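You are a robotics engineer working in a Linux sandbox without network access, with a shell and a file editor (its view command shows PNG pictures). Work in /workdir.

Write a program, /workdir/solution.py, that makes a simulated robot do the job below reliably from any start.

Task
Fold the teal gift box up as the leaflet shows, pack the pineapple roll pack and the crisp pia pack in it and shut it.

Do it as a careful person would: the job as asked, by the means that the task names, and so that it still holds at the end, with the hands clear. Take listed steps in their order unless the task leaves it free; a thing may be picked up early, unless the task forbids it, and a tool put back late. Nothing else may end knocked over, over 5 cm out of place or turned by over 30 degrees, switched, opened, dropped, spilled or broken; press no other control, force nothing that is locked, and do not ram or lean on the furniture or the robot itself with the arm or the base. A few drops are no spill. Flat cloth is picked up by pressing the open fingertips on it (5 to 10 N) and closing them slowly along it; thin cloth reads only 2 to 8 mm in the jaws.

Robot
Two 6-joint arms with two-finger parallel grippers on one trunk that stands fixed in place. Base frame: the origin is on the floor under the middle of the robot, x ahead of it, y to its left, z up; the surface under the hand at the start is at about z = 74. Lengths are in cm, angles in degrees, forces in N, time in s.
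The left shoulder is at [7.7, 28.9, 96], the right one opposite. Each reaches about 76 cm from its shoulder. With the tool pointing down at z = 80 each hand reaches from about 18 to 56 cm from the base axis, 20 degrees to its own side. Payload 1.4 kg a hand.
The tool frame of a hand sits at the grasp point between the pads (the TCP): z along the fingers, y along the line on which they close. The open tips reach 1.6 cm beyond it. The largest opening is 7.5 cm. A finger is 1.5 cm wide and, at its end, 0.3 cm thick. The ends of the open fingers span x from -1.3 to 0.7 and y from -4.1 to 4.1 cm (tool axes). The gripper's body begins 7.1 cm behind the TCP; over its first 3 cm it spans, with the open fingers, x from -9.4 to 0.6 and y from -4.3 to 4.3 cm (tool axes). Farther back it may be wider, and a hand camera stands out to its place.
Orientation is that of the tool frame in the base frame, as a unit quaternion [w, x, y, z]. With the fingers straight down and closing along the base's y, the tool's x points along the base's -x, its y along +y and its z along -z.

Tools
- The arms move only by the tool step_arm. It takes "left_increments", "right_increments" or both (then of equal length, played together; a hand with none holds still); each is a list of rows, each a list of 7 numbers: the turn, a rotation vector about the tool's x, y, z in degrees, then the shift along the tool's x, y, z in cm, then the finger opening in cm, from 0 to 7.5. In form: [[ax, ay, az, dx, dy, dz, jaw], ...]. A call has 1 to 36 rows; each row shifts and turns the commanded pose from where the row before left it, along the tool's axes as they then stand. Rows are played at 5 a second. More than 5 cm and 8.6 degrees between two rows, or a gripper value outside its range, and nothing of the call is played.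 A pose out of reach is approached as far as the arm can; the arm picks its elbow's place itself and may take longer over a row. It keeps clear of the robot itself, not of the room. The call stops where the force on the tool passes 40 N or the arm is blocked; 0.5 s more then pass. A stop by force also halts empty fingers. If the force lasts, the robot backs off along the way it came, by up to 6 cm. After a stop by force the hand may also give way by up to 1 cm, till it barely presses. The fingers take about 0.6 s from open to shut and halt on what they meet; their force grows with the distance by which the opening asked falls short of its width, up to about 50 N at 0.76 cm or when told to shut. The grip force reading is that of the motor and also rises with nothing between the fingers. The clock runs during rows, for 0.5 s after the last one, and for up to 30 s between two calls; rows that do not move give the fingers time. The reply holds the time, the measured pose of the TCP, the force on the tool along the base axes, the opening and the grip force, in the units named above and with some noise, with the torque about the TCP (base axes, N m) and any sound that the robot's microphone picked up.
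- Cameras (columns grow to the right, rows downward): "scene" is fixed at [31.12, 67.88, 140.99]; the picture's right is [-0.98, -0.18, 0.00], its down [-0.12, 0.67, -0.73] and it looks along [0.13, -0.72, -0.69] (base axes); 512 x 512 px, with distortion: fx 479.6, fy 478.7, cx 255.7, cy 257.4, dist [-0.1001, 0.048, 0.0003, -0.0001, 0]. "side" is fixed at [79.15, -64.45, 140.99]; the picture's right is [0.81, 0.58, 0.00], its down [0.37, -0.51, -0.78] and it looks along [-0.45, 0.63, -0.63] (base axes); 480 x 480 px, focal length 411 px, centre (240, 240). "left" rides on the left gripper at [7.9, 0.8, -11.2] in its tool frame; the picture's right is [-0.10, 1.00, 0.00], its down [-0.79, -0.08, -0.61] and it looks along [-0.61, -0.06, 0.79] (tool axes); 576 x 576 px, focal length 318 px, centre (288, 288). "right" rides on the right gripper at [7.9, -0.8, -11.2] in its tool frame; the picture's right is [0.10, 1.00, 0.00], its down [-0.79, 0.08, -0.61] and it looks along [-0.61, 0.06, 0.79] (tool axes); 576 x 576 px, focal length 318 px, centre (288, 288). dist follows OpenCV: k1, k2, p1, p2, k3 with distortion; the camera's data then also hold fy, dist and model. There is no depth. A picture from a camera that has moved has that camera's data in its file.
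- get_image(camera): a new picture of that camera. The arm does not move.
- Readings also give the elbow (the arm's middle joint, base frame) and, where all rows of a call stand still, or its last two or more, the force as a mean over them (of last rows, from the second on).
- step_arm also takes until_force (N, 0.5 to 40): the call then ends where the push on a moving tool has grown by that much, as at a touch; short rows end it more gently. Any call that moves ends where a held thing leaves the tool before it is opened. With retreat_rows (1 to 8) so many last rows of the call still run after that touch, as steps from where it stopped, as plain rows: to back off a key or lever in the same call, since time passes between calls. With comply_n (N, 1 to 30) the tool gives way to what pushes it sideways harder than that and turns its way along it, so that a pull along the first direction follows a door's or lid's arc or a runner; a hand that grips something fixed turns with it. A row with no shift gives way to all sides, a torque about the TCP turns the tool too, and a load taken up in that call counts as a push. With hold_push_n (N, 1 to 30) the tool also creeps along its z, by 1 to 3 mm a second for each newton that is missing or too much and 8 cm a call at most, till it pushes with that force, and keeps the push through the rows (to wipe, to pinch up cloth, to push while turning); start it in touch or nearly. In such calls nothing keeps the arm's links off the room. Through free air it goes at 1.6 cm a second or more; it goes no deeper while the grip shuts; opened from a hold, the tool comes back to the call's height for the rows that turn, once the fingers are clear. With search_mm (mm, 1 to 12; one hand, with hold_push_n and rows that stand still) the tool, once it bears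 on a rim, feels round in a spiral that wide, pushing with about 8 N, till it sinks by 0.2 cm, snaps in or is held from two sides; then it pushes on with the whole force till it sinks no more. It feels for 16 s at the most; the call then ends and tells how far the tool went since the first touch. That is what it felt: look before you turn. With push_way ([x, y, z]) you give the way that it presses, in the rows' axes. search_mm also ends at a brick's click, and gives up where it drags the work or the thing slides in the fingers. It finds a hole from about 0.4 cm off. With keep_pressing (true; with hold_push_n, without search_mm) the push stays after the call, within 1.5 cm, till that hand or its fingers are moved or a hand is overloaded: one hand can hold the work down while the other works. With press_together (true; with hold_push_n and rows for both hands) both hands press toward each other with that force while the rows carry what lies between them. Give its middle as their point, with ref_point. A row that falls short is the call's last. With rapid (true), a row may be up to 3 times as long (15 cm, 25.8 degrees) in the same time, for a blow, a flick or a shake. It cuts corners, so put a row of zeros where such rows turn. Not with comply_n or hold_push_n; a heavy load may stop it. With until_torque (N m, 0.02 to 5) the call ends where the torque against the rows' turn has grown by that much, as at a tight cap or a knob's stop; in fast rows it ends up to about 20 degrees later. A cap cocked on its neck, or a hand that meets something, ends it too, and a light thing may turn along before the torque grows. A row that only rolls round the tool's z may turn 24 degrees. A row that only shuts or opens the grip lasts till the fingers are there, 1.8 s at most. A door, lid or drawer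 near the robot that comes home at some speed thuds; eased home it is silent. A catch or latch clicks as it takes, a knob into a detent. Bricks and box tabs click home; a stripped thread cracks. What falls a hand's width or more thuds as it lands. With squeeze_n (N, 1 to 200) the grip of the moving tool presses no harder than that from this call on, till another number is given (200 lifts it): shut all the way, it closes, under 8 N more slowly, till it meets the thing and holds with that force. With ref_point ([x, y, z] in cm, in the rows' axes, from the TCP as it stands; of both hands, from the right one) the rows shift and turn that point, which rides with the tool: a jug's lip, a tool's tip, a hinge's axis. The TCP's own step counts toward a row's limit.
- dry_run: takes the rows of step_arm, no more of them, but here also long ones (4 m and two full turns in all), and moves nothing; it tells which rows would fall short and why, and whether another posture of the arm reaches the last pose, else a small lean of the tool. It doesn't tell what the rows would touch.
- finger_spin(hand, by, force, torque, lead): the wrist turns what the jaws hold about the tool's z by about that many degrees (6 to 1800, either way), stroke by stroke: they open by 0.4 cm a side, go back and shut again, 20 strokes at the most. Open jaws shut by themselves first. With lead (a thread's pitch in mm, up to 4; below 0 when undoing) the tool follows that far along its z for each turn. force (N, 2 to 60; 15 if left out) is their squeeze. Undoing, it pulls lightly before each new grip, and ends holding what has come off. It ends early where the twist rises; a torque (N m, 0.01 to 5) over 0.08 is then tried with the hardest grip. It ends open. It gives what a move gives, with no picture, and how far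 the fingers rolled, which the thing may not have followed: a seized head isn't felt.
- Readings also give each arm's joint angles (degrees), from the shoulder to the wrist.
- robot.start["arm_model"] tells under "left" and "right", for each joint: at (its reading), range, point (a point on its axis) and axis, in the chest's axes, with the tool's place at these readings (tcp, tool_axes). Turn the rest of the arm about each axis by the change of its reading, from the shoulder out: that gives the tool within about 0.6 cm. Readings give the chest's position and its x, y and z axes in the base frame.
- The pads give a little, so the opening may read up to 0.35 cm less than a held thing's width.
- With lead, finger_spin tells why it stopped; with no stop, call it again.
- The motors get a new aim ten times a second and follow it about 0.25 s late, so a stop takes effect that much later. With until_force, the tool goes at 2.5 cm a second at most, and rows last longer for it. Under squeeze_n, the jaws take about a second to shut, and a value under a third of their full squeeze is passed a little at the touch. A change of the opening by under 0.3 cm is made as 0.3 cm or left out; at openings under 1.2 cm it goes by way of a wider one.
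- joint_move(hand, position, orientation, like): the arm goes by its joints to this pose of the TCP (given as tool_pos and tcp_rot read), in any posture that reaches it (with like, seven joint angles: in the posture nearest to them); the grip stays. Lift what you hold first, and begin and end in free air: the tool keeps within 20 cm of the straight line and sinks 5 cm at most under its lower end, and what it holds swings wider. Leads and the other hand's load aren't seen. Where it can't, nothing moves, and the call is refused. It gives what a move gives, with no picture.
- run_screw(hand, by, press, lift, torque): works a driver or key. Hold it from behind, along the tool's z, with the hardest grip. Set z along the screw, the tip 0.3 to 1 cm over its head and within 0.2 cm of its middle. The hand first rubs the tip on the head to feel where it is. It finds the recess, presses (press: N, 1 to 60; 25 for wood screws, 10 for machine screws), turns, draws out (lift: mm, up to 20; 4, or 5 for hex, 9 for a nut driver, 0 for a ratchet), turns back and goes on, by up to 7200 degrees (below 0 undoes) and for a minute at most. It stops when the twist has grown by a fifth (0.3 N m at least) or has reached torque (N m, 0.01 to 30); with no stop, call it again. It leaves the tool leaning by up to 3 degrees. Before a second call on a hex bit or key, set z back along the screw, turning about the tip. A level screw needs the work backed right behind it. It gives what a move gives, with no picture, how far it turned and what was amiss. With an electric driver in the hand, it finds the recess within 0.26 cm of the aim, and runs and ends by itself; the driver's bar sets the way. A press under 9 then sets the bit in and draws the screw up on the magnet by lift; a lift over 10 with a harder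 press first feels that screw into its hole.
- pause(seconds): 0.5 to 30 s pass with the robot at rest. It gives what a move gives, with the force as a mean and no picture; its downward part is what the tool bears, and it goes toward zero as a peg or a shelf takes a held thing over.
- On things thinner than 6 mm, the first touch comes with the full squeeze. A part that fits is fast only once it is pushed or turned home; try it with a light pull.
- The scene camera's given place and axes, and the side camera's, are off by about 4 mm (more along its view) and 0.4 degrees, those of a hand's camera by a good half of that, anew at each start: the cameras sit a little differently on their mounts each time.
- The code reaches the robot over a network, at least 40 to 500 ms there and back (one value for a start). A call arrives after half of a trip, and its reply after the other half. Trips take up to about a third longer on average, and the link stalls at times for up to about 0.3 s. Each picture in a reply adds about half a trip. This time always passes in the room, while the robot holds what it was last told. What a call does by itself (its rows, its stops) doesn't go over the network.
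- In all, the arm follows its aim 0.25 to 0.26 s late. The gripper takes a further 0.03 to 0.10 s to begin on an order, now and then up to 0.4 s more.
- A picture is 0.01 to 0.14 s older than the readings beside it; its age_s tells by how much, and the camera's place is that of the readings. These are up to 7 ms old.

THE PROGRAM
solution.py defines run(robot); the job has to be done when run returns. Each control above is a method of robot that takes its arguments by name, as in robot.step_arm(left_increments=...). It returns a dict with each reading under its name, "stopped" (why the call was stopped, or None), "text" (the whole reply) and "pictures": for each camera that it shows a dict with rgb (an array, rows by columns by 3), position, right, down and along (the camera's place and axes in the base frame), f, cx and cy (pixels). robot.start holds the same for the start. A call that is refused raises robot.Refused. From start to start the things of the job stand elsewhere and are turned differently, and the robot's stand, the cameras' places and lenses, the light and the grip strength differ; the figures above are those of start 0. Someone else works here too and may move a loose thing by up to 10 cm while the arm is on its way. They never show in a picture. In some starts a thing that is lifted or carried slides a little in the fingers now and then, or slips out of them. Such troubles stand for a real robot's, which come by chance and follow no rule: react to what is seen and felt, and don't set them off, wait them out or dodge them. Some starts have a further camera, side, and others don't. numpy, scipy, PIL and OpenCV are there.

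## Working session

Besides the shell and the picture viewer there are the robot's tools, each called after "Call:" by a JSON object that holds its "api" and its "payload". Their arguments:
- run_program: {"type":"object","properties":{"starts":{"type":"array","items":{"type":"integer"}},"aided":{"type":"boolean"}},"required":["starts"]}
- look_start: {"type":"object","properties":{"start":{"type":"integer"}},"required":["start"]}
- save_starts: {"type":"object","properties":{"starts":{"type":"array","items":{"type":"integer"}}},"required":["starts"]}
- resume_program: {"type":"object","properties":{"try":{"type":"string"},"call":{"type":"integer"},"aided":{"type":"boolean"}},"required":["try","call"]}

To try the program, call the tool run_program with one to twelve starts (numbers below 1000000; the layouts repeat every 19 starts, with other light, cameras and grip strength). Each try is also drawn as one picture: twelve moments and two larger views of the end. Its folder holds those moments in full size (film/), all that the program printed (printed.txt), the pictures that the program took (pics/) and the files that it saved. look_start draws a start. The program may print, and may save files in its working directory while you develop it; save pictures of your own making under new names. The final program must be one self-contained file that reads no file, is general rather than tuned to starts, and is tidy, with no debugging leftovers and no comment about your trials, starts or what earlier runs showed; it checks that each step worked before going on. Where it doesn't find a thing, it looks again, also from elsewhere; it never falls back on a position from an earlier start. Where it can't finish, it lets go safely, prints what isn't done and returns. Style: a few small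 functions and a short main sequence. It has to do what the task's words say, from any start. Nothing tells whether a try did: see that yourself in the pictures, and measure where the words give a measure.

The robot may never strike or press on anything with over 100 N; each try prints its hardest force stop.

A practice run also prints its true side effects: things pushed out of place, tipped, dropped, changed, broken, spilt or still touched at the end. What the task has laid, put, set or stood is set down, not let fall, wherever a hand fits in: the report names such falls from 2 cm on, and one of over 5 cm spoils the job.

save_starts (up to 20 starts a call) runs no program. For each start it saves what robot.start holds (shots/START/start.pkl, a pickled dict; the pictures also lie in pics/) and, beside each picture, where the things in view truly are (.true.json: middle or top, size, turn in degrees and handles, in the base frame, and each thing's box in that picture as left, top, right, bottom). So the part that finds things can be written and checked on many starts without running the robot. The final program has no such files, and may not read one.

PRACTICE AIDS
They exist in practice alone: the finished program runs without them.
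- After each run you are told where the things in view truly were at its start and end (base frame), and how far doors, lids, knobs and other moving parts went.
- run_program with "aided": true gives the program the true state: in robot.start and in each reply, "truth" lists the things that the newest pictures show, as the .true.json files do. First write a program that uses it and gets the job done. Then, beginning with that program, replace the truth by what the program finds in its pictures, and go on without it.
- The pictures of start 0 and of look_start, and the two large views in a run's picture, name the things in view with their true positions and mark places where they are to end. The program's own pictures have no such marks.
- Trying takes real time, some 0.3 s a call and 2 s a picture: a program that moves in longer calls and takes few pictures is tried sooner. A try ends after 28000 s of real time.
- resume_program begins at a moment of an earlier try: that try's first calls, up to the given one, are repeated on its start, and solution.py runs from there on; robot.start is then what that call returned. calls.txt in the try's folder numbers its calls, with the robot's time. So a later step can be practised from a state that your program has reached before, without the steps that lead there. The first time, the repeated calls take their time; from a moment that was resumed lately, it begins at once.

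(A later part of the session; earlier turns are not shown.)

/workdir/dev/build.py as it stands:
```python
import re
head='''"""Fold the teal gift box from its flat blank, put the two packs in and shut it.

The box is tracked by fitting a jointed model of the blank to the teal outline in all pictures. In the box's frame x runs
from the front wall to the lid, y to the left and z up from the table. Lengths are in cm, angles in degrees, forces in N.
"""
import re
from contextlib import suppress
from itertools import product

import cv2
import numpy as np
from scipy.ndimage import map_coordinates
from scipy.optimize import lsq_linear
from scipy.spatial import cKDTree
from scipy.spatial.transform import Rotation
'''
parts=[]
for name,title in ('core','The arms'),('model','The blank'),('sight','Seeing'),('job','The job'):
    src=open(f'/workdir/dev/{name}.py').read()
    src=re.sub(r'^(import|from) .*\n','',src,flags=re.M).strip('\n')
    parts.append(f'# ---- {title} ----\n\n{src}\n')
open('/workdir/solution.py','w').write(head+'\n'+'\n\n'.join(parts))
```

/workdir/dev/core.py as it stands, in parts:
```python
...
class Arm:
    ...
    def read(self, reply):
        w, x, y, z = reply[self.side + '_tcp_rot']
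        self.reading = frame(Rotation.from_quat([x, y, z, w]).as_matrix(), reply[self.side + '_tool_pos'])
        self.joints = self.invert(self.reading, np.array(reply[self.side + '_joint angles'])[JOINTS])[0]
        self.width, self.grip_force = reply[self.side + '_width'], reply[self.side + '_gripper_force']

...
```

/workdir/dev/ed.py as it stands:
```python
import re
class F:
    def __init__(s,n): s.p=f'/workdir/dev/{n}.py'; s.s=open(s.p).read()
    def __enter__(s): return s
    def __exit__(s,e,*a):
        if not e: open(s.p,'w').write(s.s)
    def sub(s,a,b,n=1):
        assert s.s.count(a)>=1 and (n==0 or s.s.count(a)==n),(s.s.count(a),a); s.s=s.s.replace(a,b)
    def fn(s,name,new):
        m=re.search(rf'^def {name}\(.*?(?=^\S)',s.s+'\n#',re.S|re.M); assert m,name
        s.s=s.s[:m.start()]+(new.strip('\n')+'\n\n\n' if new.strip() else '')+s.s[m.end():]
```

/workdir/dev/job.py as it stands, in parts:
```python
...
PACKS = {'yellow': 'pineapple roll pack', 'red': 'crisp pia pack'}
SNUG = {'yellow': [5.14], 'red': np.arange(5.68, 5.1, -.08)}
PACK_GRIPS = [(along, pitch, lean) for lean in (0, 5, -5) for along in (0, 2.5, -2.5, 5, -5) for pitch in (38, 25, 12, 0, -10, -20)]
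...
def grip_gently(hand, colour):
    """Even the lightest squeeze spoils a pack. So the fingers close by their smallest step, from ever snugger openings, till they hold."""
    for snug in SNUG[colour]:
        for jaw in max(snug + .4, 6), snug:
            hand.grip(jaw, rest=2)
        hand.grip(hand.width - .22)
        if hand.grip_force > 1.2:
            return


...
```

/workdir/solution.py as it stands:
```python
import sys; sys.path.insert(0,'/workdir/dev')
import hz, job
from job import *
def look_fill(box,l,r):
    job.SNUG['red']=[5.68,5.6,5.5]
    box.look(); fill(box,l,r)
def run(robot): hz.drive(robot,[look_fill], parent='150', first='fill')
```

```bash
cd /workdir; sed -n '30,200p' runs/154_start134/log.txt | cut -c1-150; cat runs/154_start134/printed.txt
```

```text
  504 807.7 put_pack>take_pack:155 R at [ -5.6 -39.9   4. ] err [ 0.2 -0.   0. ] w 7.50/0.1 F [-0. -0.  1.] gap 1.1
  505 808.9 put_pack>take_pack:155 R at [ -5.8 -40.1   3.9] err [ 0.  -0.1 -0. ] w 7.50/0.0 F [ 2. -1. -1.] gap 0.8
#506 put_pack>take_pack:157 fit_pack red [ 37.7 -40.   74.   -0.1] true [ 37.6 -39.6  74.9 180.    0. ]
  507 811.0 put_pack>take_pack:159 R at [ -6.3 -40.4   0.6] err [-0.1 -0.1  0.2] w 7.50/0.1 F [ 0. -0.  2.] gap 0.9
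  508 812.4 take_pack>grip_gently:142 R at [ -6.2 -40.5   0.6] err [-0.  -0.2  0.2] w 6.10/0.0 F [0. 1. 3.] gap 1.0
  509 813.7 take_pack>grip_gently:142 R at [ -6.2 -40.5   0.7] err [-0.  -0.2  0.2] w 5.70/0.1 F [0. 0. 1.] gap 1.0
  510 815.3 take_pack>grip_gently:143 R at [ -6.2 -40.5   0.6] err [-0.  -0.2  0.2] w 5.41/0.0 F [ 0. -0.  1.] gap 1.0
  511 816.6 take_pack>grip_gently:142 R at [ -6.2 -40.5   0.6] err [-0.  -0.2  0.2] w 6.00/0.0 F [ 1. -0.  1.] gap 1.0
  512 817.8 take_pack>grip_gently:142 R at [ -6.2 -40.5   0.6] err [-0.  -0.2  0.2] w 5.60/0.0 F [0. 0. 2.] gap 1.0
  513 819.4 take_pack>grip_gently:143 R at [ -6.2 -40.5   0.6] err [-0.  -0.2  0.2] w 5.30/0.1 F [ 1. -0.  2.] gap 1.0
  514 820.7 take_pack>grip_gently:142 R at [ -6.2 -40.5   0.6] err [-0.  -0.2  0.2] w 6.00/0.0 F [0. 0. 1.] gap 1.0
  515 822.0 take_pack>grip_gently:142 R at [ -6.2 -40.5   0.6] err [-0.  -0.2  0.2] w 5.50/0.1 F [ 1. -1.  1.] gap 1.0
  516 823.6 take_pack>grip_gently:143 R at [ -6.2 -40.5   0.6] err [-0.  -0.2  0.2] w 5.22/0.1 F [-0.  2.  2.] gap 1.0
  517 826.8 fill>put_pack:524 R at [ -1.9 -20.    2.4] err [0.3 0.  0.3] w 5.20/0.2 F [-2. -0.  1.] gap 0.5
#518 put_pack>seen_grasp:515 fit_pack red None true [ 38.  -39.4  74.9 180.    0. ]
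  519 828.7 fill>back_off:78 L at [-7.1 24.8 22.9] err [-0. -0. -0.] w 7.30/0.0 F [-2. -2. -1.] gap 0.2
  520 830.5 fill>back_off:78 L at [-7.9 26.9 28.3] err [ 0.  -0.   0.1] w 7.30/0.1 F [-2. -2. -3.] gap 0.2
  521 832.4 back_off>withdraw:59 L at [-7.1 24.7 23.3] err [-0.  -0.1  0.3] w 7.30/0.0 F [3. 2. 0.] gap 0.1
  522 834.0 fill>back_off:78 R at [ -1.9 -20.1   2.4] err [ 0.  -0.1  0. ] w 6.70/0.1 F [-1. -1. -0.] gap 0.2
  523 835.7 fill>back_off:78 R at [ -4.2 -19.7   7.7] err [0.1 0.3 0.2] w 7.50/0.0 F [ 2.  1. -1.] gap 0.8
  524 839.5 back_off>withdraw:59 R at [ -9.  -25.6  23.1] err [ 0.1 -0.3  0.1] w 7.50/0.0 F [-4.  1. -2.] gap 0.3
#525 look_fill>fill:549 [42.1  0.6  2.3] d[ 0.2 -0.   0.3] q0.79 LT=81/86 LI=98/93 RT=81/88 RI=98/92 LW=14.
#528 fill>packed:543 fit_pack red None true [ 38.  -39.4  74.9 180.    0. ]
#532 put_pack>seek_pack:126 find_pack red [ 38.1 -39.3  74.    1.7] true [ 38.  -39.4  74.9 180.    0. ]
  533 846.8 put_pack>take_pack:153 R at [ -5.8 -39.8   3.9] err [-0.1 -0.2 -0.1] w 7.50/0.1 F [0. 0. 2.] gap 0.7
  534 848.0 put_pack>take_pack:155 R at [ -5.4 -39.6   4.1] err [0.2 0.  0.1] w 7.50/0.0 F [ 2. -2. -1.] gap 0.5
  535 849.1 put_pack>take_pack:155 R at [ -5.5 -39.8   4.2] err [ 0.2 -0.2  0.3] w 7.50/0.1 F [ 4.  0. -2.] gap 0.2
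#536 put_pack>take_pack:157 fit_pack red [ 38.  -39.7  74.   -0.1] true [ 38.  -39.4  74.9 180.    0. ]
  537 851.3 put_pack>take_pack:159 R at [ -5.8 -40.3   0.6] err [ 0.  -0.1  0.2] w 7.50/0.1 F [1. 1. 2.] gap 0.9
  538 852.6 take_pack>grip_gently:142 R at [ -5.7 -40.3   0.6] err [ 0.1 -0.2  0.2] w 6.10/0.1 F [-0.  0.  2.] gap 1.0
  539 853.8 take_pack>grip_gently:142 R at [ -5.7 -40.3   0.6] err [ 0.1 -0.2  0.2] w 5.70/0.0 F [0. 0. 2.] gap 1.0
  540 855.4 take_pack>grip_gently:143 R at [ -5.7 -40.3   0.6] err [ 0.1 -0.2  0.2] w 5.41/0.1 F [0. 0. 2.] gap 1.0
  541 856.5 take_pack>grip_gently:142 R at [ -5.7 -40.3   0.6] err [ 0.1 -0.2  0.2] w 6.00/0.1 F [-1.  1.  1.] gap 1.0
  542 857.6 take_pack>grip_gently:142 R at [ -5.7 -40.3   0.6] err [ 0.1 -0.1  0.2] w 5.60/0.1 F [-1.  0.  2.] gap 1.0
  543 859.2 take_pack>grip_gently:143 R at [ -5.7 -40.3   0.7] err [ 0.1 -0.2  0.2] w 5.30/0.1 F [0. 1. 1.] gap 1.0
  544 860.5 take_pack>grip_gently:142 R at [ -5.7 -40.3   0.7] err [ 0.1 -0.1  0.2] w 6.00/0.1 F [-0.  0.  2.] gap 1.0
  545 862.1 take_pack>grip_gently:142 R at [ -5.8 -40.3   0.7] err [ 0.1 -0.2  0.2] w 5.50/0.0 F [-0.  1.  2.] gap 1.0
  546 863.7 take_pack>grip_gently:143 R at [ -5.8 -40.3   0.7] err [ 0.1 -0.2  0.2] w 5.22/0.1 F [-0.  0.  1.] gap 1.0
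  547 866.8 fill>put_pack:524 R at [ -1.7 -20.    2.5] err [ 0.3 -0.   0.4] w 5.20/0.0 F [-3. -1.  2.] gap 0.6
#548 put_pack>seen_grasp:515 fit_pack red None true [  39.3  -35.7   74.9 -178.     0. ]
  549 868.8 fill>back_off:78 L at [-7.1 24.7 23.3] err [0. 0. 0.] w 7.30/0.0 F [-0.  0. -1.] gap 0.2
  550 870.5 fill>back_off:78 L at [-8.4 26.9 28.6] err [-0.4  0.1  0.1] w 7.30/0.1 F [-3. -1. -2.] gap 0.6
  551 872.5 back_off>withdraw:59 L at [-6.9 24.6 23.1] err [ 0.2 -0.1  0.1] w 7.30/0.0 F [0. 1. 1.] gap 0.8
  552 874.0 fill>back_off:78 R at [ -1.7 -20.2   2.6] err [ 0.  -0.2  0. ] w 6.70/0.1 F [-1. -0. -0.] gap 0.3
  553 875.8 fill>back_off:78 R at [ -3.9 -20.1   8. ] err [ 0.3 -0.   0.3] w 7.50/0.1 F [ 3. -0. -1.] gap 0.9
  554 879.5 back_off>withdraw:59 R at [ -9.2 -25.4  23. ] err [-0.1 -0.2  0. ] w 7.50/0.1 F [-3.  1. -3.] gap 0.4
#555 look_fill>fill:549 [42.1  0.6  2.3] d[ 0.2 -0.   0.3] q0.79 LT=81/86 LI=98/93 RT=81/88 RI=98/92 LW=14.
#558 fill>packed:543 fit_pack red None true [  39.3  -35.7   74.9 -178.     0. ]
#562 put_pack>seek_pack:126 find_pack red [ 39.4 -35.6  74.    3.5] true [  39.3  -35.7   74.9 -178.     0. ]
  563 886.8 put_pack>take_pack:153 R at [ -4.4 -36.3   4.1] err [-0.2 -0.3  0.2] w 7.50/0.1 F [0. 0. 2.] gap 0.9
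  564 887.9 put_pack>take_pack:155 R at [ -3.9 -36.1   4.1] err [ 0.3 -0.1  0.2] w 7.50/0.0 F [ 0. -1.  4.] gap 1.2
  565 889.3 put_pack>take_pack:155 R at [ -4.5 -36.    3.7] err [-0.3  0.  -0.3] w 7.50/0.1 F [-0. -0.  2.] gap 1.4
#566 put_pack>take_pack:157 fit_pack red [ 39.3 -35.9  74.    2.5] true [  39.3  -35.7   74.9 -178.     0. ]
  567 891.5 put_pack>take_pack:159 R at [ -4.3 -36.6   0.5] err [ 0.1 -0.3  0. ] w 7.50/0.1 F [ 0. -0.  3.] gap 1.0
  568 892.8 take_pack>grip_gently:142 R at [ -4.2 -36.6   0.5] err [ 0.2 -0.3  0.1] w 6.10/0.1 F [1. 1. 2.] gap 1.0
  569 894.2 take_pack>grip_gently:142 R at [ -4.2 -36.6   0.5] err [ 0.2 -0.3  0.1] w 5.70/0.0 F [-1.  1.  1.] gap 1.0
  570 895.7 take_pack>grip_gently:143 R at [ -4.3 -36.6   0.5] err [ 0.1 -0.3  0.1] w 5.41/0.1 F [-0. -0.  2.] gap 1.0
  571 896.9 take_pack>grip_gently:142 R at [ -4.3 -36.6   0.5] err [ 0.1 -0.3  0.1] w 6.00/0.0 F [-1.  1.  2.] gap 1.0
  572 898.0 take_pack>grip_gently:142 R at [ -4.3 -36.6   0.5] err [ 0.1 -0.3  0.1] w 5.60/0.1 F [-1.  1.  2.] gap 1.0
  573 899.6 take_pack>grip_gently:143 R at [ -4.3 -36.6   0.5] err [ 0.1 -0.3  0.1] w 5.30/0.1 F [0. 2. 2.] gap 1.0
  574 900.9 take_pack>grip_gently:142 R at [ -4.3 -36.7   0.5] err [ 0.1 -0.4  0.1] w 6.00/0.0 F [-1.  0.  1.] gap 1.0
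  575 902.1 take_pack>grip_gently:142 R at [ -4.3 -36.7   0.5] err [ 0.1 -0.3  0.1] w 5.50/0.1 F [0. 1. 3.] gap 1.0
  576 903.6 take_pack>grip_gently:143 R at [ -4.3 -36.7   0.5] err [ 0.1 -0.3  0.1] w 5.22/0.5 F [0. 0. 2.] gap 1.0
  577 906.4 fill>put_pack:524 R at [ -1.8 -20.    2.4] err [0.2 0.  0.4] w 5.20/0.0 F [-3. -2.  2.] gap 0.6
#578 put_pack>seen_grasp:515 fit_pack red None true [  39.2  -35.6   74.9 -177.     0. ]
  579 908.3 fill>back_off:78 L at [-6.9 24.7 23.1] err [0.  0.1 0. ] w 7.30/0.1 F [-0. -1. -2.] gap 0.2
  580 910.1 fill>back_off:78 L at [-7.6 27.1 28.2] err [ 0.1  0.3 -0.2] w 7.30/0.1 F [-2. -2. -3.] gap 0.5
  581 912.0 back_off>withdraw:59 L at [-6.8 25.  23.3] err [0.3 0.3 0.3] w 7.30/0.0 F [2. 1. 1.] gap 0.5
  582 913.6 fill>back_off:78 R at [ -1.8 -20.2   2.4] err [ 0.  -0.2  0. ] w 6.70/0.0 F [-2. -1. -1.] gap 0.3
  583 915.4 fill>back_off:78 R at [ -4.1 -20.2   8. ] err [ 0.2 -0.2  0.5] w 7.50/0.0 F [ 3.  0. -1.] gap 0.8
  584 919.1 back_off>withdraw:59 R at [ -9.2 -25.5  23. ] err [-0.1 -0.3 -0. ] w 7.50/0.1 F [-2.  2. -2.] gap 0.4
#585 look_fill>fill:549 [42.1  0.6  2.3] d[ 0.2 -0.   0.3] q0.80 LT=81/86 LI=98/93 RT=81/88 RI=98/92 LW=14.
#588 fill>packed:543 fit_pack red None true [  39.2  -35.6   74.9 -177.     0. ]
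#592 put_pack>seek_pack:126 find_pack red [ 39.4 -35.5  74.    2.8] true [  39.2  -35.6   74.9 -177.     0. ]
  593 926.4 put_pack>take_pack:153 R at [ -4.5 -36.4   3.9] err [-0.3 -0.4 -0.1] w 7.50/0.0 F [ 1. -0.  1.] gap 0.6
  594 927.6 put_pack>take_pack:155 R at [ -3.8 -36.4   4.2] err [ 0.3 -0.4  0.2] w 7.50/0.1 F [1. 0. 2.] gap 1.1
  595 928.7 put_pack>take_pack:155 R at [ -4.1 -36.    3.9] err [ 0.1 -0.1 -0.1] w 7.50/0.1 F [-0. -0.  2.] gap 1.6
#596 put_pack>take_pack:157 fit_pack red [ 39.2 -35.8  74.    3.6] true [  39.2  -35.6   74.9 -177.     0. ]
  597 930.9 put_pack>take_pack:159 R at [ -4.4 -36.4   0.6] err [-0.  -0.2  0.2] w 7.50/0.0 F [1. 1. 3.] gap 0.9
  598 932.2 take_pack>grip_gently:142 R at [ -4.4 -36.5   0.7] err [ 0.1 -0.2  0.2] w 6.10/0.0 F [0. 0. 3.] gap 1.0
  599 933.6 take_pack>grip_gently:142 R at [ -4.4 -36.5   0.7] err [ 0.  -0.3  0.2] w 5.70/0.1 F [0. 0. 2.] gap 1.0
  600 935.2 take_pack>grip_gently:143 R at [ -4.4 -36.5   0.7] err [ 0.  -0.3  0.2] w 5.41/0.0 F [0. 0. 2.] gap 1.0
  601 936.3 take_pack>grip_gently:142 R at [ -4.4 -36.5   0.7] err [ 0.  -0.3  0.2] w 6.00/0.1 F [-1.  0.  1.] gap 1.0
  602 937.5 take_pack>grip_gently:142 R at [ -4.4 -36.5   0.7] err [ 0.  -0.3  0.2] w 5.60/0.0 F [ 0. -0.  2.] gap 1.0
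  603 939.0 take_pack>grip_gently:143 R at [ -4.4 -36.5   0.7] err [ 0.  -0.3  0.2] w 5.30/0.0 F [-0. -0.  2.] gap 1.0
  604 940.4 take_pack>grip_gently:142 R at [ -4.4 -36.5   0.7] err [ 0.  -0.3  0.2] w 6.00/0.1 F [-0.  1.  1.] gap 1.0
  605 941.7 take_pack>grip_gently:142 R at [ -4.4 -36.5   0.7] err [ 0.  -0.3  0.2] w 5.50/0.0 F [ 0. -0.  2.] gap 1.0
  606 943.3 take_pack>grip_gently:143 R at [ -4.4 -36.5   0.7] err [ 0.  -0.3  0.2] w 5.22/0.3 F [-1. -0.  3.] gap 1.0
  607 946.0 fill>put_pack:524 R at [ -1.5 -19.8   2.6] err [0.5 0.2 0.4] w 5.20/0.1 F [-3. -1.  1.] gap 0.7
#608 put_pack>seen_grasp:515 fit_pack red None true [  40.   -34.4   74.9 -174.     0. ]
  609 948.0 fill>back_off:78 L at [-6.8 25.2 23.2] err [ 0.1  0.2 -0. ] w 7.30/0.1 F [-2. -0. -2.] gap 0.3
  610 949.7 fill>back_off:78 L at [-7.7 27.3 28.7] err [0.  0.2 0.1] w 7.30/0.1 F [-4. -2. -3.] gap 0.2
  611 951.8 back_off>withdraw:59 L at [-7.  24.8 23.3] err [0.1 0.1 0.3] w 7.30/0.1 F [3. 2. 1.] gap 0.2
  612 953.3 fill>back_off:78 R at [ -1.5 -19.9   2.6] err [ 0.1 -0.1  0. ] w 6.70/0.1 F [-3. -1. -1.] gap 0.2
  613 955.1 fill>back_off:78 R at [ -3.7 -19.9   8.2] err [ 0.4 -0.1  0.5] w 7.50/0.1 F [ 2.  0. -2.] gap 1.0
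  614 958.8 back_off>withdraw:59 R at [ -9.  -25.3  23. ] err [ 0.1 -0.1  0. ] w 7.50/0.0 F [-4.  2. -2.] gap 0.2
#615 look_fill>fill:549 [42.1  0.6  2.3] d[ 0.2 -0.   0.3] q0.78 LT=81/86 LI=98/93 RT=81/88 RI=98/92 LW=14.
#618 fill>packed:543 fit_pack red None true [  40.   -34.4   74.9 -174.     0. ]
== STOP could not put the crisp pia pack in
Trouble while trying to put the crisp pia pack in: the crisp pia pack has slipped out of the fingers
Trouble while trying to put the crisp pia pack in: the crisp pia pack has slipped out of the fingers
Trouble while trying to put the crisp pia pack in: the crisp pia pack has slipped out of the fingers
Trouble while trying to put the crisp pia pack in: the crisp pia pack has slipped out of the fingers
STOP in look_fill could not put the crisp pia pack in
```

```bash
cd /workdir; dev/py - <<'EOF'
import sys; sys.path.insert(0,'/workdir/dev')
from ed import *
with F('job') as f:
    f.sub("np.arange(5.68, 5.1, -.08)", "np.arange(5.68, 5, -.1)")
    f.sub("hand.grip_force > 1.2", "hand.grip_force > 1.1")
EOF
dev/py dev/build.py; cp solution.py dev/merged_155.py; dev/py - <<'EOF'
import ast,builtins,sys
src=open('/workdir/solution.py').read()
t=ast.parse(src)
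defined={n.name for n in ast.walk(t) if isinstance(n,(ast.FunctionDef,ast.ClassDef))}
names=[n.id for n in ast.walk(t) if isinstance(n,ast.Name) and isinstance(n.ctx,ast.Load)]+[n.attr for n in ast.walk(t) if isinstance(n,ast.Attribute)]
print('unused',[d for d in defined if d not in names])
top=[x.id for n in t.body if isinstance(n,ast.Assign) for tt in n.targets for x in ast.walk(tt) if isinstance(x,ast.Name)]
print('unused const',[d for d in top if d not in names])
ns={}; exec(src,ns); print(ns['SNUG']); print(max(map(len,src.split('\n'))))
import re; print(re.findall(r'open\(|pickle|truth|sys\.',src))
EOF
head -30 solution.py
```

```text
unused ['run', '__getitem__']
unused const []
{'yellow': [5.14], 'red': array([5.68, 5.58, 5.48, 5.38, 5.28, 5.18, 5.08])}
150
[]
"""Fold the teal gift box from its flat blank, put the two packs in and shut it.

The box is tracked by fitting a jointed model of the blank to the teal outline in all pictures. In the box's frame x runs
from the front wall to the lid, y to the left and z up from the table. Lengths are in cm, angles in degrees, forces in N.
"""
import re
from contextlib import suppress
from itertools import product

import cv2
import numpy as np
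from scipy.ndimage import map_coordinates
from scipy.optimize import lsq_linear
from scipy.spatial import cKDTree
from scipy.spatial.transform import Rotation

# ---- The arms ----

TABLE = 74.0
JOINTS = [0, 1, 3, 4, 5, 6]
STICTION = np.array([.42, .95, .88, .9, .7, .75])
SAG = np.array([0, -.15, -.17, 0, 0, 0])
STIFFNESS = np.array([75, 75, 75, 11, 10, 10.])
DOWN = np.diag([-1., 1, -1])
TIP = np.array([.6, 0, 1.3])
BULK = np.array([(7.9, 0, -11.2, 19.4), (0, 0, 0, 20.8)]  # points of the hand, each with the least x that clears the trunk
                + [(x, y, z, least) for x, z, least in ((0, 1, 17), (0, -7, 18.9), (-9.4, -8, 18.9)) for y in (-4.2, 4.2)])
OPEN = 7.5
EX, EY, EZ = np.eye(3)
```

Call:
{"api": "run_program", "payload": {"starts": [136,137,138,139,140,141,142,143,144,145,146,147]}}

```text
start 136: the program ran to its end; ended at 1409 s after 814 calls; force stops 1, the hardest at 40 N; side effects: none; picture: runs/155_start136/film.png
truly, at the start (base frame, cm): teal gift box middle [37.6, -14.7, 74.1], turned -78.0 degrees; pineapple roll pack middle [49.4, 26.7, 74.9], turned -61.0 degrees; teal gift box inside top [38.0, -14.6, 74.3], turned -78.0 degrees; crisp pia pack middle [59.5, -35.0, 74.9], turned -114.0 degrees; teal gift box right front ear middle [31.1, -26.8, 74.1], turned to -0.0 degrees (shut 90.0, open 0.0); teal gift box right inner wall middle [41.3, -32.4, 74.1], turned to 0.0 degrees (shut 90.0, open 0.0); teal gift box right wall top middle [40.6, -29.1, 74.1], turned to 0.0 degrees (shut 90.0, open 0.0); teal gift box right outer wall middle [39.9, -25.8, 74.1], turned to -0.0 degrees (shut 90.0, open 0.0); teal gift box front wall middle [28.9, -16.5, 74.1], turned to 0.0 degrees (shut 90.0, open 0.0)
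truly, at the end (base frame, cm): teal gift box left wall top middle [42.2, 8.3, 80.3], turned to 78.5 degrees (shut 90.0, open 0.0); teal gift box right wall top middle [43.1, -7.7, 80.3], turned to 86.2 degrees (shut 90.0, open 0.0); teal gift box left outer wall middle [42.1, 8.6, 77.2], turned to 89.7 degrees (shut 90.0, open 0.0); teal gift box left inner wall middle [42.2, 7.9, 77.4], turned to 100.7 degrees (shut 90.0, open 0.0); teal gift box right outer wall middle [43.1, -8.1, 77.2], turned to 89.6 degrees (shut 90.0, open 0.0); teal gift box right inner wall middle [43.1, -7.3, 77.3], turned to 93.1 degrees (shut 90.0, open 0.0); teal gift box right lid wing middle [43.1, -6.8, 77.8], turned to 93.6 degrees (shut 90.0, open 0.0); teal gift box lid middle [42.7, 0.3, 80.0], turned to 91.0 degrees (shut 90.0, open 0.0); teal gift box front wall middle [36.7, -0.1, 77.2], turned to 89.2 degrees (shut 90.0, open 0.0); teal gift box back wall middle [48.5, 0.6, 77.2], turned to 91.2 degrees (shut 90.0, open 0.0)
truly, parts that move: teal gift box right front ear turns from 90 (shut) to 0 (open) degrees: -0 at the start, -26.5 to 154.8 on the way, 89.5 at the end; teal gift box right inner wall turns from 90 (shut) to 0 (open) degrees: 0 at the start, 0 to 105.9 on the way, 93.1 at the end; teal gift box right wall top turns from 90 (shut) to 0 (open) degrees: 0 at the start, 0 to 98.3 on the way, 86.2 at the end; teal gift box right outer wall turns from 90 (shut) to 0 (open) degrees: -0 at the start, -0.1 to 90.4 on the way, 89.6 at the end; teal gift box front wall turns from 90 (shut) to 0 (open) degrees: 0 at the start, 0 to 147.4 on the way, 89.2 at the end; teal gift box right back ear turns from 90 (shut) to 0 (open) degrees: 0 at the start, -22.2 to 157.3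 on the way, 89.5 at the end; teal gift box back wall turns from 90 (shut) to 0 (open) degrees: -0 at the start, -0 to 146 on the way, 91.2 at the end; teal gift box left front ear turns from 90 (shut) to 0 (open) degrees: -0 at the start, -26.1 to 155.2 on the way, 89.5 at the end
Trouble while trying to lift the back wall: stopped in row 4 (right hand): the force on the tool passed its limit at 40 N (the readings are from after the stop); the commanded pose is now the measured one
The box is folded, packed and shut.

start 137: the program ran to its end; ended at 1270 s after 700 calls; force stops 0; side effects: none; picture: runs/155_start137/film.png
truly, at the start (base frame, cm): teal gift box middle [29.0, -3.9, 74.1], turned -126.0 degrees; pineapple roll pack middle [30.8, 30.5, 74.9], turned -60.0 degrees; teal gift box inside top [29.3, -4.2, 74.3], turned -126.0 degrees; crisp pia pack middle [27.9, -35.3, 74.9], turned -145.0 degrees; teal gift box right back ear middle [29.8, -17.7, 74.1], turned to 0.0 degrees (shut 90.0, open 0.0); teal gift box right lid wing middle [37.8, -22.1, 74.1], turned to 0.0 degrees (shut 90.0, open 0.0); teal gift box left front ear middle [28.2, 9.9, 74.1], turned to -0.0 degrees (shut 90.0, open 0.0); teal gift box lid middle [43.3, -14.5, 74.1], turned to -0.0 degrees (shut 90.0, open 0.0); teal gift box back wall middle [36.2, -9.2, 74.1], turned to -0.0 degrees (shut 90.0, open 0.0); teal gift box right outer wall middle [22.2, -13.1, 74.1], turned to -0.0 degrees (shut 90.0, open 0.0); teal gift box right wall top middle [20.2, -15.8, 74.1], turned to 0.0 degrees (shut 90.0, open 0.0); teal gift box left wall top middle [37.8, 8.0, 74.1], turned to 0.0 degrees (shut 90.0, open 0.0); teal gift box left outer wall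 middle [35.8, 5.3, 74.1], turned to -0.0 degrees (shut 90.0, open 0.0); teal gift box left inner wall middle [39.8, 10.7, 74.1], turned to 0.0 degrees (shut 90.0, open 0.0); teal gift box right inner wall middle [18.3, -18.5, 74.1], turned to 0.0 degrees (shut 90.0, open 0.0); teal gift box tuck flap middle [50.1, -19.4, 74.1], turned to -0.0 degrees (shut 90.0, open 0.0)
truly, at the end (base frame, cm): teal gift box right wall top middle [42.5, -8.2, 80.3], turned to 88.4 degrees (shut 90.0, open 0.0); teal gift box left wall top middle [42.3, 7.9, 80.3], turned to 89.0 degrees (shut 90.0, open 0.0); teal gift box right outer wall middle [42.5, -8.5, 77.2], turned to 89.5 degrees (shut 90.0, open 0.0); teal gift box right inner wall middle [42.5, -7.8, 77.3], turned to 90.9 degrees (shut 90.0, open 0.0); teal gift box right lid wing middle [42.5, -7.2, 77.8], turned to 94.9 degrees (shut 90.0, open 0.0); teal gift box left outer wall middle [42.3, 8.2, 77.2], turned to 89.5 degrees (shut 90.0, open 0.0); teal gift box left lid wing middle [42.4, 6.9, 77.8], turned to 93.3 degrees (shut 90.0, open 0.0); teal gift box left inner wall middle [42.3, 7.5, 77.3], turned to 90.3 degrees (shut 90.0, open 0.0); teal gift box lid middle [42.4, -0.2, 80.0], turned to 91.0 degrees (shut 90.0, open 0.0); teal gift box front wall middle [36.5, -0.2, 77.2], turned to 89.2 degrees (shut 90.0, open 0.0); teal gift box back wall middle [48.3, -0.1, 77.2], turned to 91.2 degrees (shut 90.0, open 0.0); gift box leaflet middle [70.3, -5.1, 87.3], turned -89.0 degrees
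truly, parts that move: teal gift box right back ear turns from 90 (shut) to 0 (open) degrees: 0 at the start, -23.2 to 157.8 on the way, 89.7 at the end; teal gift box right lid wing turns from 90 (shut) to 0 (open) degrees: 0 at the start, -5 to 172 on the way, 94.9 at the end; teal gift box left front ear turns from 90 (shut) to 0 (open) degrees: -0 at the start, -23.4 to 153.1 on the way, 89.5 at the end; teal gift box lid turns from 90 (shut) to 0 (open) degrees: -0 at the start, -2.2 to 91.1 on the way, 91 at the end; teal gift box back wall turns from 90 (shut) to 0 (open) degrees: -0 at the start, -0 to 146.6 on the way, 91.2 at the end; teal gift box right outer wall turns from 90 (shut) to 0 (open) degrees: -0 at the start, -0.1 to 90.4 on the way, 89.5 at the end; teal gift box right wall top turns from 90 (shut) to 0 (open) degrees: 0 at the start, 0 to 99.3 on the way, 88.4 at the end; teal gift box left wall top turns from 90 (shut) to 0 (open) degrees: 0 at the start, 0 to 97.8 on the way, 89 at the end
The box is folded, packed and shut.

start 138: the program ran to its end; ended at 1105 s after 744 calls; force stops 0; side effects: none; picture: runs/155_start138/film.png
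truly, at the start (base frame, cm): teal gift box middle [31.3, 11.2, 74.1], turned -72.0 degrees; pineapple roll pack middle [36.8, 38.0, 74.9], turned 74.0 degrees; teal gift box inside top [31.7, 11.4, 74.3], turned -72.0 degrees; crisp pia pack middle [31.4, -27.5, 74.9], turned -92.0 degrees; teal gift box right front ear middle [26.3, -1.6, 74.1], turned to -0.0 degrees (shut 90.0, open 0.0); teal gift box right wall top middle [36.0, -2.8, 74.1], turned to 0.0 degrees (shut 90.0, open 0.0); teal gift box right inner wall middle [37.0, -6.0, 74.1], turned to 0.0 degrees (shut 90.0, open 0.0); teal gift box right outer wall middle [34.9, 0.4, 74.1], turned to -0.0 degrees (shut 90.0, open 0.0); teal gift box left wall top middle [26.7, 25.3, 74.1], turned to 0.0 degrees (shut 90.0, open 0.0); teal gift box left inner wall middle [25.7, 28.4, 74.1], turned to 0.0 degrees (shut 90.0, open 0.0); teal gift box left outer wall middle [27.8, 22.1, 74.1], turned to -0.0 degrees (shut 90.0, open 0.0); teal gift box left back ear middle [36.4, 24.1, 74.1], turned to 0.0 degrees (shut 90.0, open 0.0); teal gift box front wall middle [22.9, 8.4, 74.1], turned to 0.0 degrees (shut 90.0, open 0.0); teal gift box left front ear middle [19.6, 18.5, 74.1], turned to -0.0 degrees (shut 90.0, open 0.0); teal gift box right back ear middle [43.1, 3.9, 74.1], turned to 0.0 degrees (shut 90.0, open 0.0); teal gift box left lid wing middle [45.3, 25.8, 74.1], turned to 0.0 degrees (shut 90.0, open 0.0)
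truly, at the end (base frame, cm): teal gift box right wall top middle [43.5, -9.6, 80.3], turned to 84.3 degrees (shut 90.0, open 0.0); teal gift box left wall top middle [42.1, 6.4, 80.3], turned to 82.8 degrees (shut 90.0, open 0.0); teal gift box right outer wall middle [43.6, -9.9, 77.2], turned to 89.6 degrees (shut 90.0, open 0.0); teal gift box right lid wing middle [43.5, -8.7, 77.8], turned to 90.5 degrees (shut 90.0, open 0.0); teal gift box right inner wall middle [43.5, -9.2, 77.3], turned to 95.0 degrees (shut 90.0, open 0.0); teal gift box left outer wall middle [42.1, 6.7, 77.2], turned to 89.6 degrees (shut 90.0, open 0.0); teal gift box left inner wall middle [42.1, 6.0, 77.3], turned to 96.4 degrees (shut 90.0, open 0.0); teal gift box lid middle [42.8, -1.6, 80.0], turned to 91.0 degrees (shut 90.0, open 0.0); teal gift box front wall middle [36.9, -2.1, 77.2], turned to 89.2 degrees (shut 90.0, open 0.0); teal gift box back wall middle [48.6, -1.1, 77.2], turned to 91.2 degrees (shut 90.0, open 0.0)
truly, parts that move: teal gift box right front ear turns from 90 (shut) to 0 (open) degrees: -0 at the start, -26.7 to 156.4 on the way, 89.5 at the end; teal gift box right wall top turns from 90 (shut) to 0 (open) degrees: 0 at the start, 0 to 99.2 on the way, 84.3 at the end; teal gift box right inner wall turns from 90 (shut) to 0 (open) degrees: 0 at the start, 0 to 107.8 on the way, 95 at the end; teal gift box right outer wall turns from 90 (shut) to 0 (open) degrees: -0 at the start, -0.1 to 90.4 on the way, 89.6 at the end; teal gift box left wall top turns from 90 (shut) to 0 (open) degrees: 0 at the start, -0.5 to 98.5 on the way, 82.8 at the end; teal gift box left inner wall turns from 90 (shut) to 0 (open) degrees: 0 at the start, 0 to 108.3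 on the way, 96.4 at the end; teal gift box left outer wall turns from 90 (shut) to 0 (open) degrees: -0 at the start, -0 to 90.4 on the way, 89.6 at the end; teal gift box left back ear turns from 90 (shut) to 0 (open) degrees: 0 at the start, -27.8 to 157.6 on the way, 89.5 at the end
The box is folded, packed and shut.

start 139: the program ran to its end; ended at 1060 s after 703 calls; force stops 0; side effects: none; picture: runs/155_start139/film.png
truly, at the start (base frame, cm): teal gift box middle [41.7, -7.7, 74.1], turned -83.0 degrees; pineapple roll pack middle [47.8, 19.1, 74.9], turned 153.0 degrees; teal gift box inside top [42.1, -7.7, 74.3], turned -83.0 degrees; crisp pia pack middle [57.2, -32.4, 74.9], turned -55.0 degrees; teal gift box right inner wall middle [43.9, -25.7, 74.1], turned to 0.0 degrees (shut 90.0, open 0.0); teal gift box right front ear middle [34.2, -19.3, 74.1], turned to -0.0 degrees (shut 90.0, open 0.0); teal gift box right wall top middle [43.5, -22.4, 74.1], turned to 0.0 degrees (shut 90.0, open 0.0); teal gift box left inner wall middle [39.6, 10.3, 74.1], turned to 0.0 degrees (shut 90.0, open 0.0); teal gift box right outer wall middle [43.1, -19.0, 74.1], turned to -0.0 degrees (shut 90.0, open 0.0)
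truly, at the end (base frame, cm): teal gift box right wall top middle [43.1, -9.7, 80.3], turned to 87.0 degrees (shut 90.0, open 0.0); teal gift box left wall top middle [42.6, 6.3, 80.3], turned to 83.8 degrees (shut 90.0, open 0.0); teal gift box right outer wall middle [43.1, -10.1, 77.2], turned to 89.6 degrees (shut 90.0, open 0.0); teal gift box right lid wing middle [43.1, -8.8, 77.8], turned to 94.1 degrees (shut 90.0, open 0.0); teal gift box right inner wall middle [43.1, -9.4, 77.3], turned to 92.3 degrees (shut 90.0, open 0.0); teal gift box left outer wall middle [42.6, 6.6, 77.2], turned to 89.6 degrees (shut 90.0, open 0.0); teal gift box left lid wing middle [42.7, 5.5, 77.8], turned to 90.0 degrees (shut 90.0, open 0.0); teal gift box left inner wall middle [42.6, 5.9, 77.3], turned to 95.5 degrees (shut 90.0, open 0.0); teal gift box lid middle [42.9, -1.7, 80.0], turned to 91.1 degrees (shut 90.0, open 0.0); teal gift box front wall middle [36.9, -1.9, 77.2], turned to 89.2 degrees (shut 90.0, open 0.0); teal gift box back wall middle [48.7, -1.5, 77.2], turned to 91.2 degrees (shut 90.0, open 0.0)
truly, parts that move: teal gift box right inner wall turns from 90 (shut) to 0 (open) degrees: 0 at the start, 0 to 110.1 on the way, 92.3 at the end; teal gift box right front ear turns from 90 (shut) to 0 (open) degrees: -0 at the start, -25.5 to 154.9 on the way, 89.5 at the end; teal gift box right wall top turns from 90 (shut) to 0 (open) degrees: 0 at the start, 0 to 99 on the way, 87 at the end; teal gift box left inner wall turns from 90 (shut) to 0 (open) degrees: 0 at the start, 0 to 109.6 on the way, 95.5 at the end; teal gift box right outer wall turns from 90 (shut) to 0 (open) degrees: -0 at the start, -0.1 to 90.4 on the way, 89.6 at the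 end; teal gift box front wall turns from 90 (shut) to 0 (open) degrees: 0 at the start, 0 to 146.5 on the way, 89.2 at the end; teal gift box left wall top turns from 90 (shut) to 0 (open) degrees: 0 at the start, 0 to 98.4 on the way, 83.8 at the end; teal gift box right back ear turns from 90 (shut) to 0 (open) degrees: 0 at the start, -24.4 to 159.4 on the way, 89.6 at the end
The box is folded, packed and shut.

start 140: the program ran to its end; ended at 1041 s after 707 calls; force stops 0; side effects: none; picture: runs/155_start140/film.png
truly, at the start (base frame, cm): teal gift box middle [48.2, 6.4, 74.1], turned -158.0 degrees; pineapple roll pack middle [41.9, 35.2, 74.9], turned -12.0 degrees; teal gift box inside top [48.4, 6.0, 74.3], turned -158.0 degrees; crisp pia pack middle [41.4, -30.2, 74.9], turned 67.0 degrees; teal gift box right inner wall middle [31.5, -0.5, 74.1], turned to 0.0 degrees (shut 90.0, open 0.0); teal gift box right wall top middle [34.5, 0.8, 74.1], turned to 0.0 degrees (shut 90.0, open 0.0); teal gift box right back ear middle [41.8, -5.8, 74.1], turned to 0.0 degrees (shut 90.0, open 0.0); teal gift box right outer wall middle [37.7, 2.1, 74.1], turned to -0.0 degrees (shut 90.0, open 0.0); teal gift box right front ear middle [35.1, 10.5, 74.1], turned to -0.0 degrees (shut 90.0, open 0.0); teal gift box right lid wing middle [46.2, -13.7, 74.1], turned to 0.0 degrees (shut 90.0, open 0.0); teal gift box front wall middle [44.8, 14.7, 74.1], turned to 0.0 degrees (shut 90.0, open 0.0); teal gift box back wall middle [51.6, -1.9, 74.1], turned to -0.0 degrees (shut 90.0, open 0.0); teal gift box lid middle [55.0, -10.0, 74.1], turned to -0.0 degrees (shut 90.0, open 0.0); teal gift box left front ear middle [54.7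, 18.6, 74.1], turned to -0.0 degrees (shut 90.0, open 0.0); teal gift box tuck flap middle [58.1, -17.8, 74.1], turned to -0.0 degrees (shut 90.0, open 0.0); teal gift box left outer wall middle [58.8, 10.7, 74.1], turned to -0.0 degrees (shut 90.0, open 0.0)
truly, at the end (base frame, cm): teal gift box left wall top middle [44.1, 8.1, 80.3], turned to 88.3 degrees (shut 90.0, open 0.0); teal gift box right wall top middle [44.8, -8.0, 80.3], turned to 89.8 degrees (shut 90.0, open 0.0); teal gift box left outer wall middle [44.0, 8.4, 77.2], turned to 89.5 degrees (shut 90.0, open 0.0); teal gift box right outer wall middle [44.8, -8.3, 77.2], turned to 89.5 degrees (shut 90.0, open 0.0); teal gift box left inner wall middle [44.1, 7.7, 77.3], turned to 91.0 degrees (shut 90.0, open 0.0); teal gift box right lid wing middle [44.8, -7.1, 77.8], turned to 91.6 degrees (shut 90.0, open 0.0); teal gift box left lid wing middle [44.1, 7.0, 77.8], turned to 96.2 degrees (shut 90.0, open 0.0); teal gift box right inner wall middle [44.8, -7.6, 77.3], turned to 89.5 degrees (shut 90.0, open 0.0); teal gift box lid middle [44.5, 0.1, 80.0], turned to 91.0 degrees (shut 90.0, open 0.0); teal gift box front wall middle [38.5, -0.2, 77.2], turned to 89.2 degrees (shut 90.0, open 0.0); teal gift box back wall middle [50.3, 0.3, 77.2], turned to 91.2 degrees (shut 90.0, open 0.0)
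truly, parts that move: teal gift box right inner wall turns from 90 (shut) to 0 (open) degrees: 0 at the start, 0 to 103.7 on the way, 89.5 at the end; teal gift box right wall top turns from 90 (shut) to 0 (open) degrees: 0 at the start, 0 to 99 on the way, 89.8 at the end; teal gift box right back ear turns from 90 (shut) to 0 (open) degrees: 0 at the start, -22.7 to 155.5 on the way, 89.6 at the end; teal gift box right outer wall turns from 90 (shut) to 0 (open) degrees: -0 at the start, -0.1 to 90.4 on the way, 89.5 at the end; teal gift box right front ear turns from 90 (shut) to 0 (open) degrees: -0 at the start, -27.2 to 153.8 on the way, 89.5 at the end; teal gift box right lid wing turns from 90 (shut) to 0 (open) degrees: 0 at the start, -3.3 to 171 on the way, 91.6 at the end; teal gift box front wall turns from 90 (shut) to 0 (open) degrees: 0 at the start, 0 to 147 on the way, 89.2 at the end; teal gift box back wall turns from 90 (shut) to 0 (open) degrees: -0 at the start, -0 to 146.1 on the way, 91.2 at the end
The box is folded, packed and shut.

start 141: the program ran to its end; ended at 1077 s after 728 calls; force stops 0; side effects: none; picture: runs/155_start141/film.png
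truly, at the start (base frame, cm): teal gift box middle [27.5, -6.9, 74.1], turned -68.0 degrees; pineapple roll pack middle [29.7, 28.3, 74.9], turned -104.0 degrees; teal gift box inside top [27.9, -6.8, 74.3], turned -68.0 degrees; crisp pia pack middle [49.8, -31.3, 74.9], turned -146.0 degrees; teal gift box left back ear middle [31.7, 6.2, 74.1], turned to 0.0 degrees (shut 90.0, open 0.0); teal gift box left lid wing middle [40.5, 8.6, 74.1], turned to 0.0 degrees (shut 90.0, open 0.0); teal gift box left wall top middle [22.0, 6.8, 74.1], turned to 0.0 degrees (shut 90.0, open 0.0); teal gift box left outer wall middle [23.2, 3.7, 74.1], turned to -0.0 degrees (shut 90.0, open 0.0); teal gift box left inner wall middle [20.7, 9.9, 74.1], turned to 0.0 degrees (shut 90.0, open 0.0); teal gift box back wall middle [35.8, -3.5, 74.1], turned to -0.0 degrees (shut 90.0, open 0.0); teal gift box lid middle [44.0, -0.2, 74.1], turned to -0.0 degrees (shut 90.0, open 0.0); teal gift box left front ear middle [15.4, -0.4, 74.1], turned to -0.0 degrees (shut 90.0, open 0.0); teal gift box tuck flap middle [51.8, 2.9, 74.1], turned to -0.0 degrees (shut 90.0, open 0.0); teal gift box front wall middle [19.3, -10.3, 74.1], turned to 0.0 degrees (shut 90.0, open 0.0); teal gift box right lid wing middle [47.6, -8.9, 74.1], turned to 0.0 degrees (shut 90.0, open 0.0); teal gift box right back ear middle [39.7, -13.4, 74.1], turned to 0.0 degrees (shut 90.0, open 0.0)
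truly, at the end (base frame, cm): teal gift box left wall top middle [42.0, 8.7, 80.3], turned to 88.6 degrees (shut 90.0, open 0.0); teal gift box right wall top middle [42.5, -7.3, 80.2], turned to 90.9 degrees (shut 90.0, open 0.0); teal gift box left outer wall middle [41.9, 9.0, 77.2], turned to 89.5 degrees (shut 90.0, open 0.0); teal gift box left lid wing middle [42.0, 7.8, 77.8], turned to 92.0 degrees (shut 90.0, open 0.0); teal gift box left inner wall middle [42.0, 8.3, 77.3], turned to 90.7 degrees (shut 90.0, open 0.0); teal gift box right outer wall middle [42.5, -7.7, 77.2], turned to 89.5 degrees (shut 90.0, open 0.0); teal gift box right lid wing middle [42.5, -6.4, 77.8], turned to 94.4 degrees (shut 90.0, open 0.0); teal gift box right inner wall middle [42.5, -7.0, 77.2], turned to 88.4 degrees (shut 90.0, open 0.0); teal gift box lid middle [42.3, 0.7, 80.0], turned to 91.0 degrees (shut 90.0, open 0.0); teal gift box front wall middle [36.3, 0.5, 77.2], turned to 89.2 degrees (shut 90.0, open 0.0); teal gift box back wall middle [48.1, 0.9, 77.2], turned to 91.2 degrees (shut 90.0, open 0.0); gift box leaflet middle [70.8, -7.3, 87.3], turned -89.0 degrees
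truly, parts that move: teal gift box left back ear turns from 90 (shut) to 0 (open) degrees: 0 at the start, -25.2 to 156 on the way, 89.5 at the end; teal gift box left lid wing turns from 90 (shut) to 0 (open) degrees: 0 at the start, 0 to 170.8 on the way, 92 at the end; teal gift box left wall top turns from 90 (shut) to 0 (open) degrees: 0 at the start, 0 to 98.3 on the way, 88.6 at the end; teal gift box left outer wall turns from 90 (shut) to 0 (open) degrees: -0 at the start, -0.1 to 90.4 on the way, 89.5 at the end; teal gift box left inner wall turns from 90 (shut) to 0 (open) degrees: 0 at the start, 0 to 108.3 on the way, 90.7 at the end; teal gift box back wall turns from 90 (shut) to 0 (open) degrees: -0 at the start, -0 to 146.7 on the way, 91.2 at the end; teal gift box lid turns from 90 (shut) to 0 (open) degrees: -0 at the start, -4.2 to 91.1 on the way, 91 at the end; teal gift box left front ear turns from 90 (shut) to 0 (open) degrees: -0 at the start, -26.5 to 157 on the way, 89.5 at the end
The box is folded, packed and shut.

start 142: the program ran to its end; ended at 1177 s after 776 calls; force stops 1, the hardest at 40 N; side effects: none; picture: runs/155_start142/film.png
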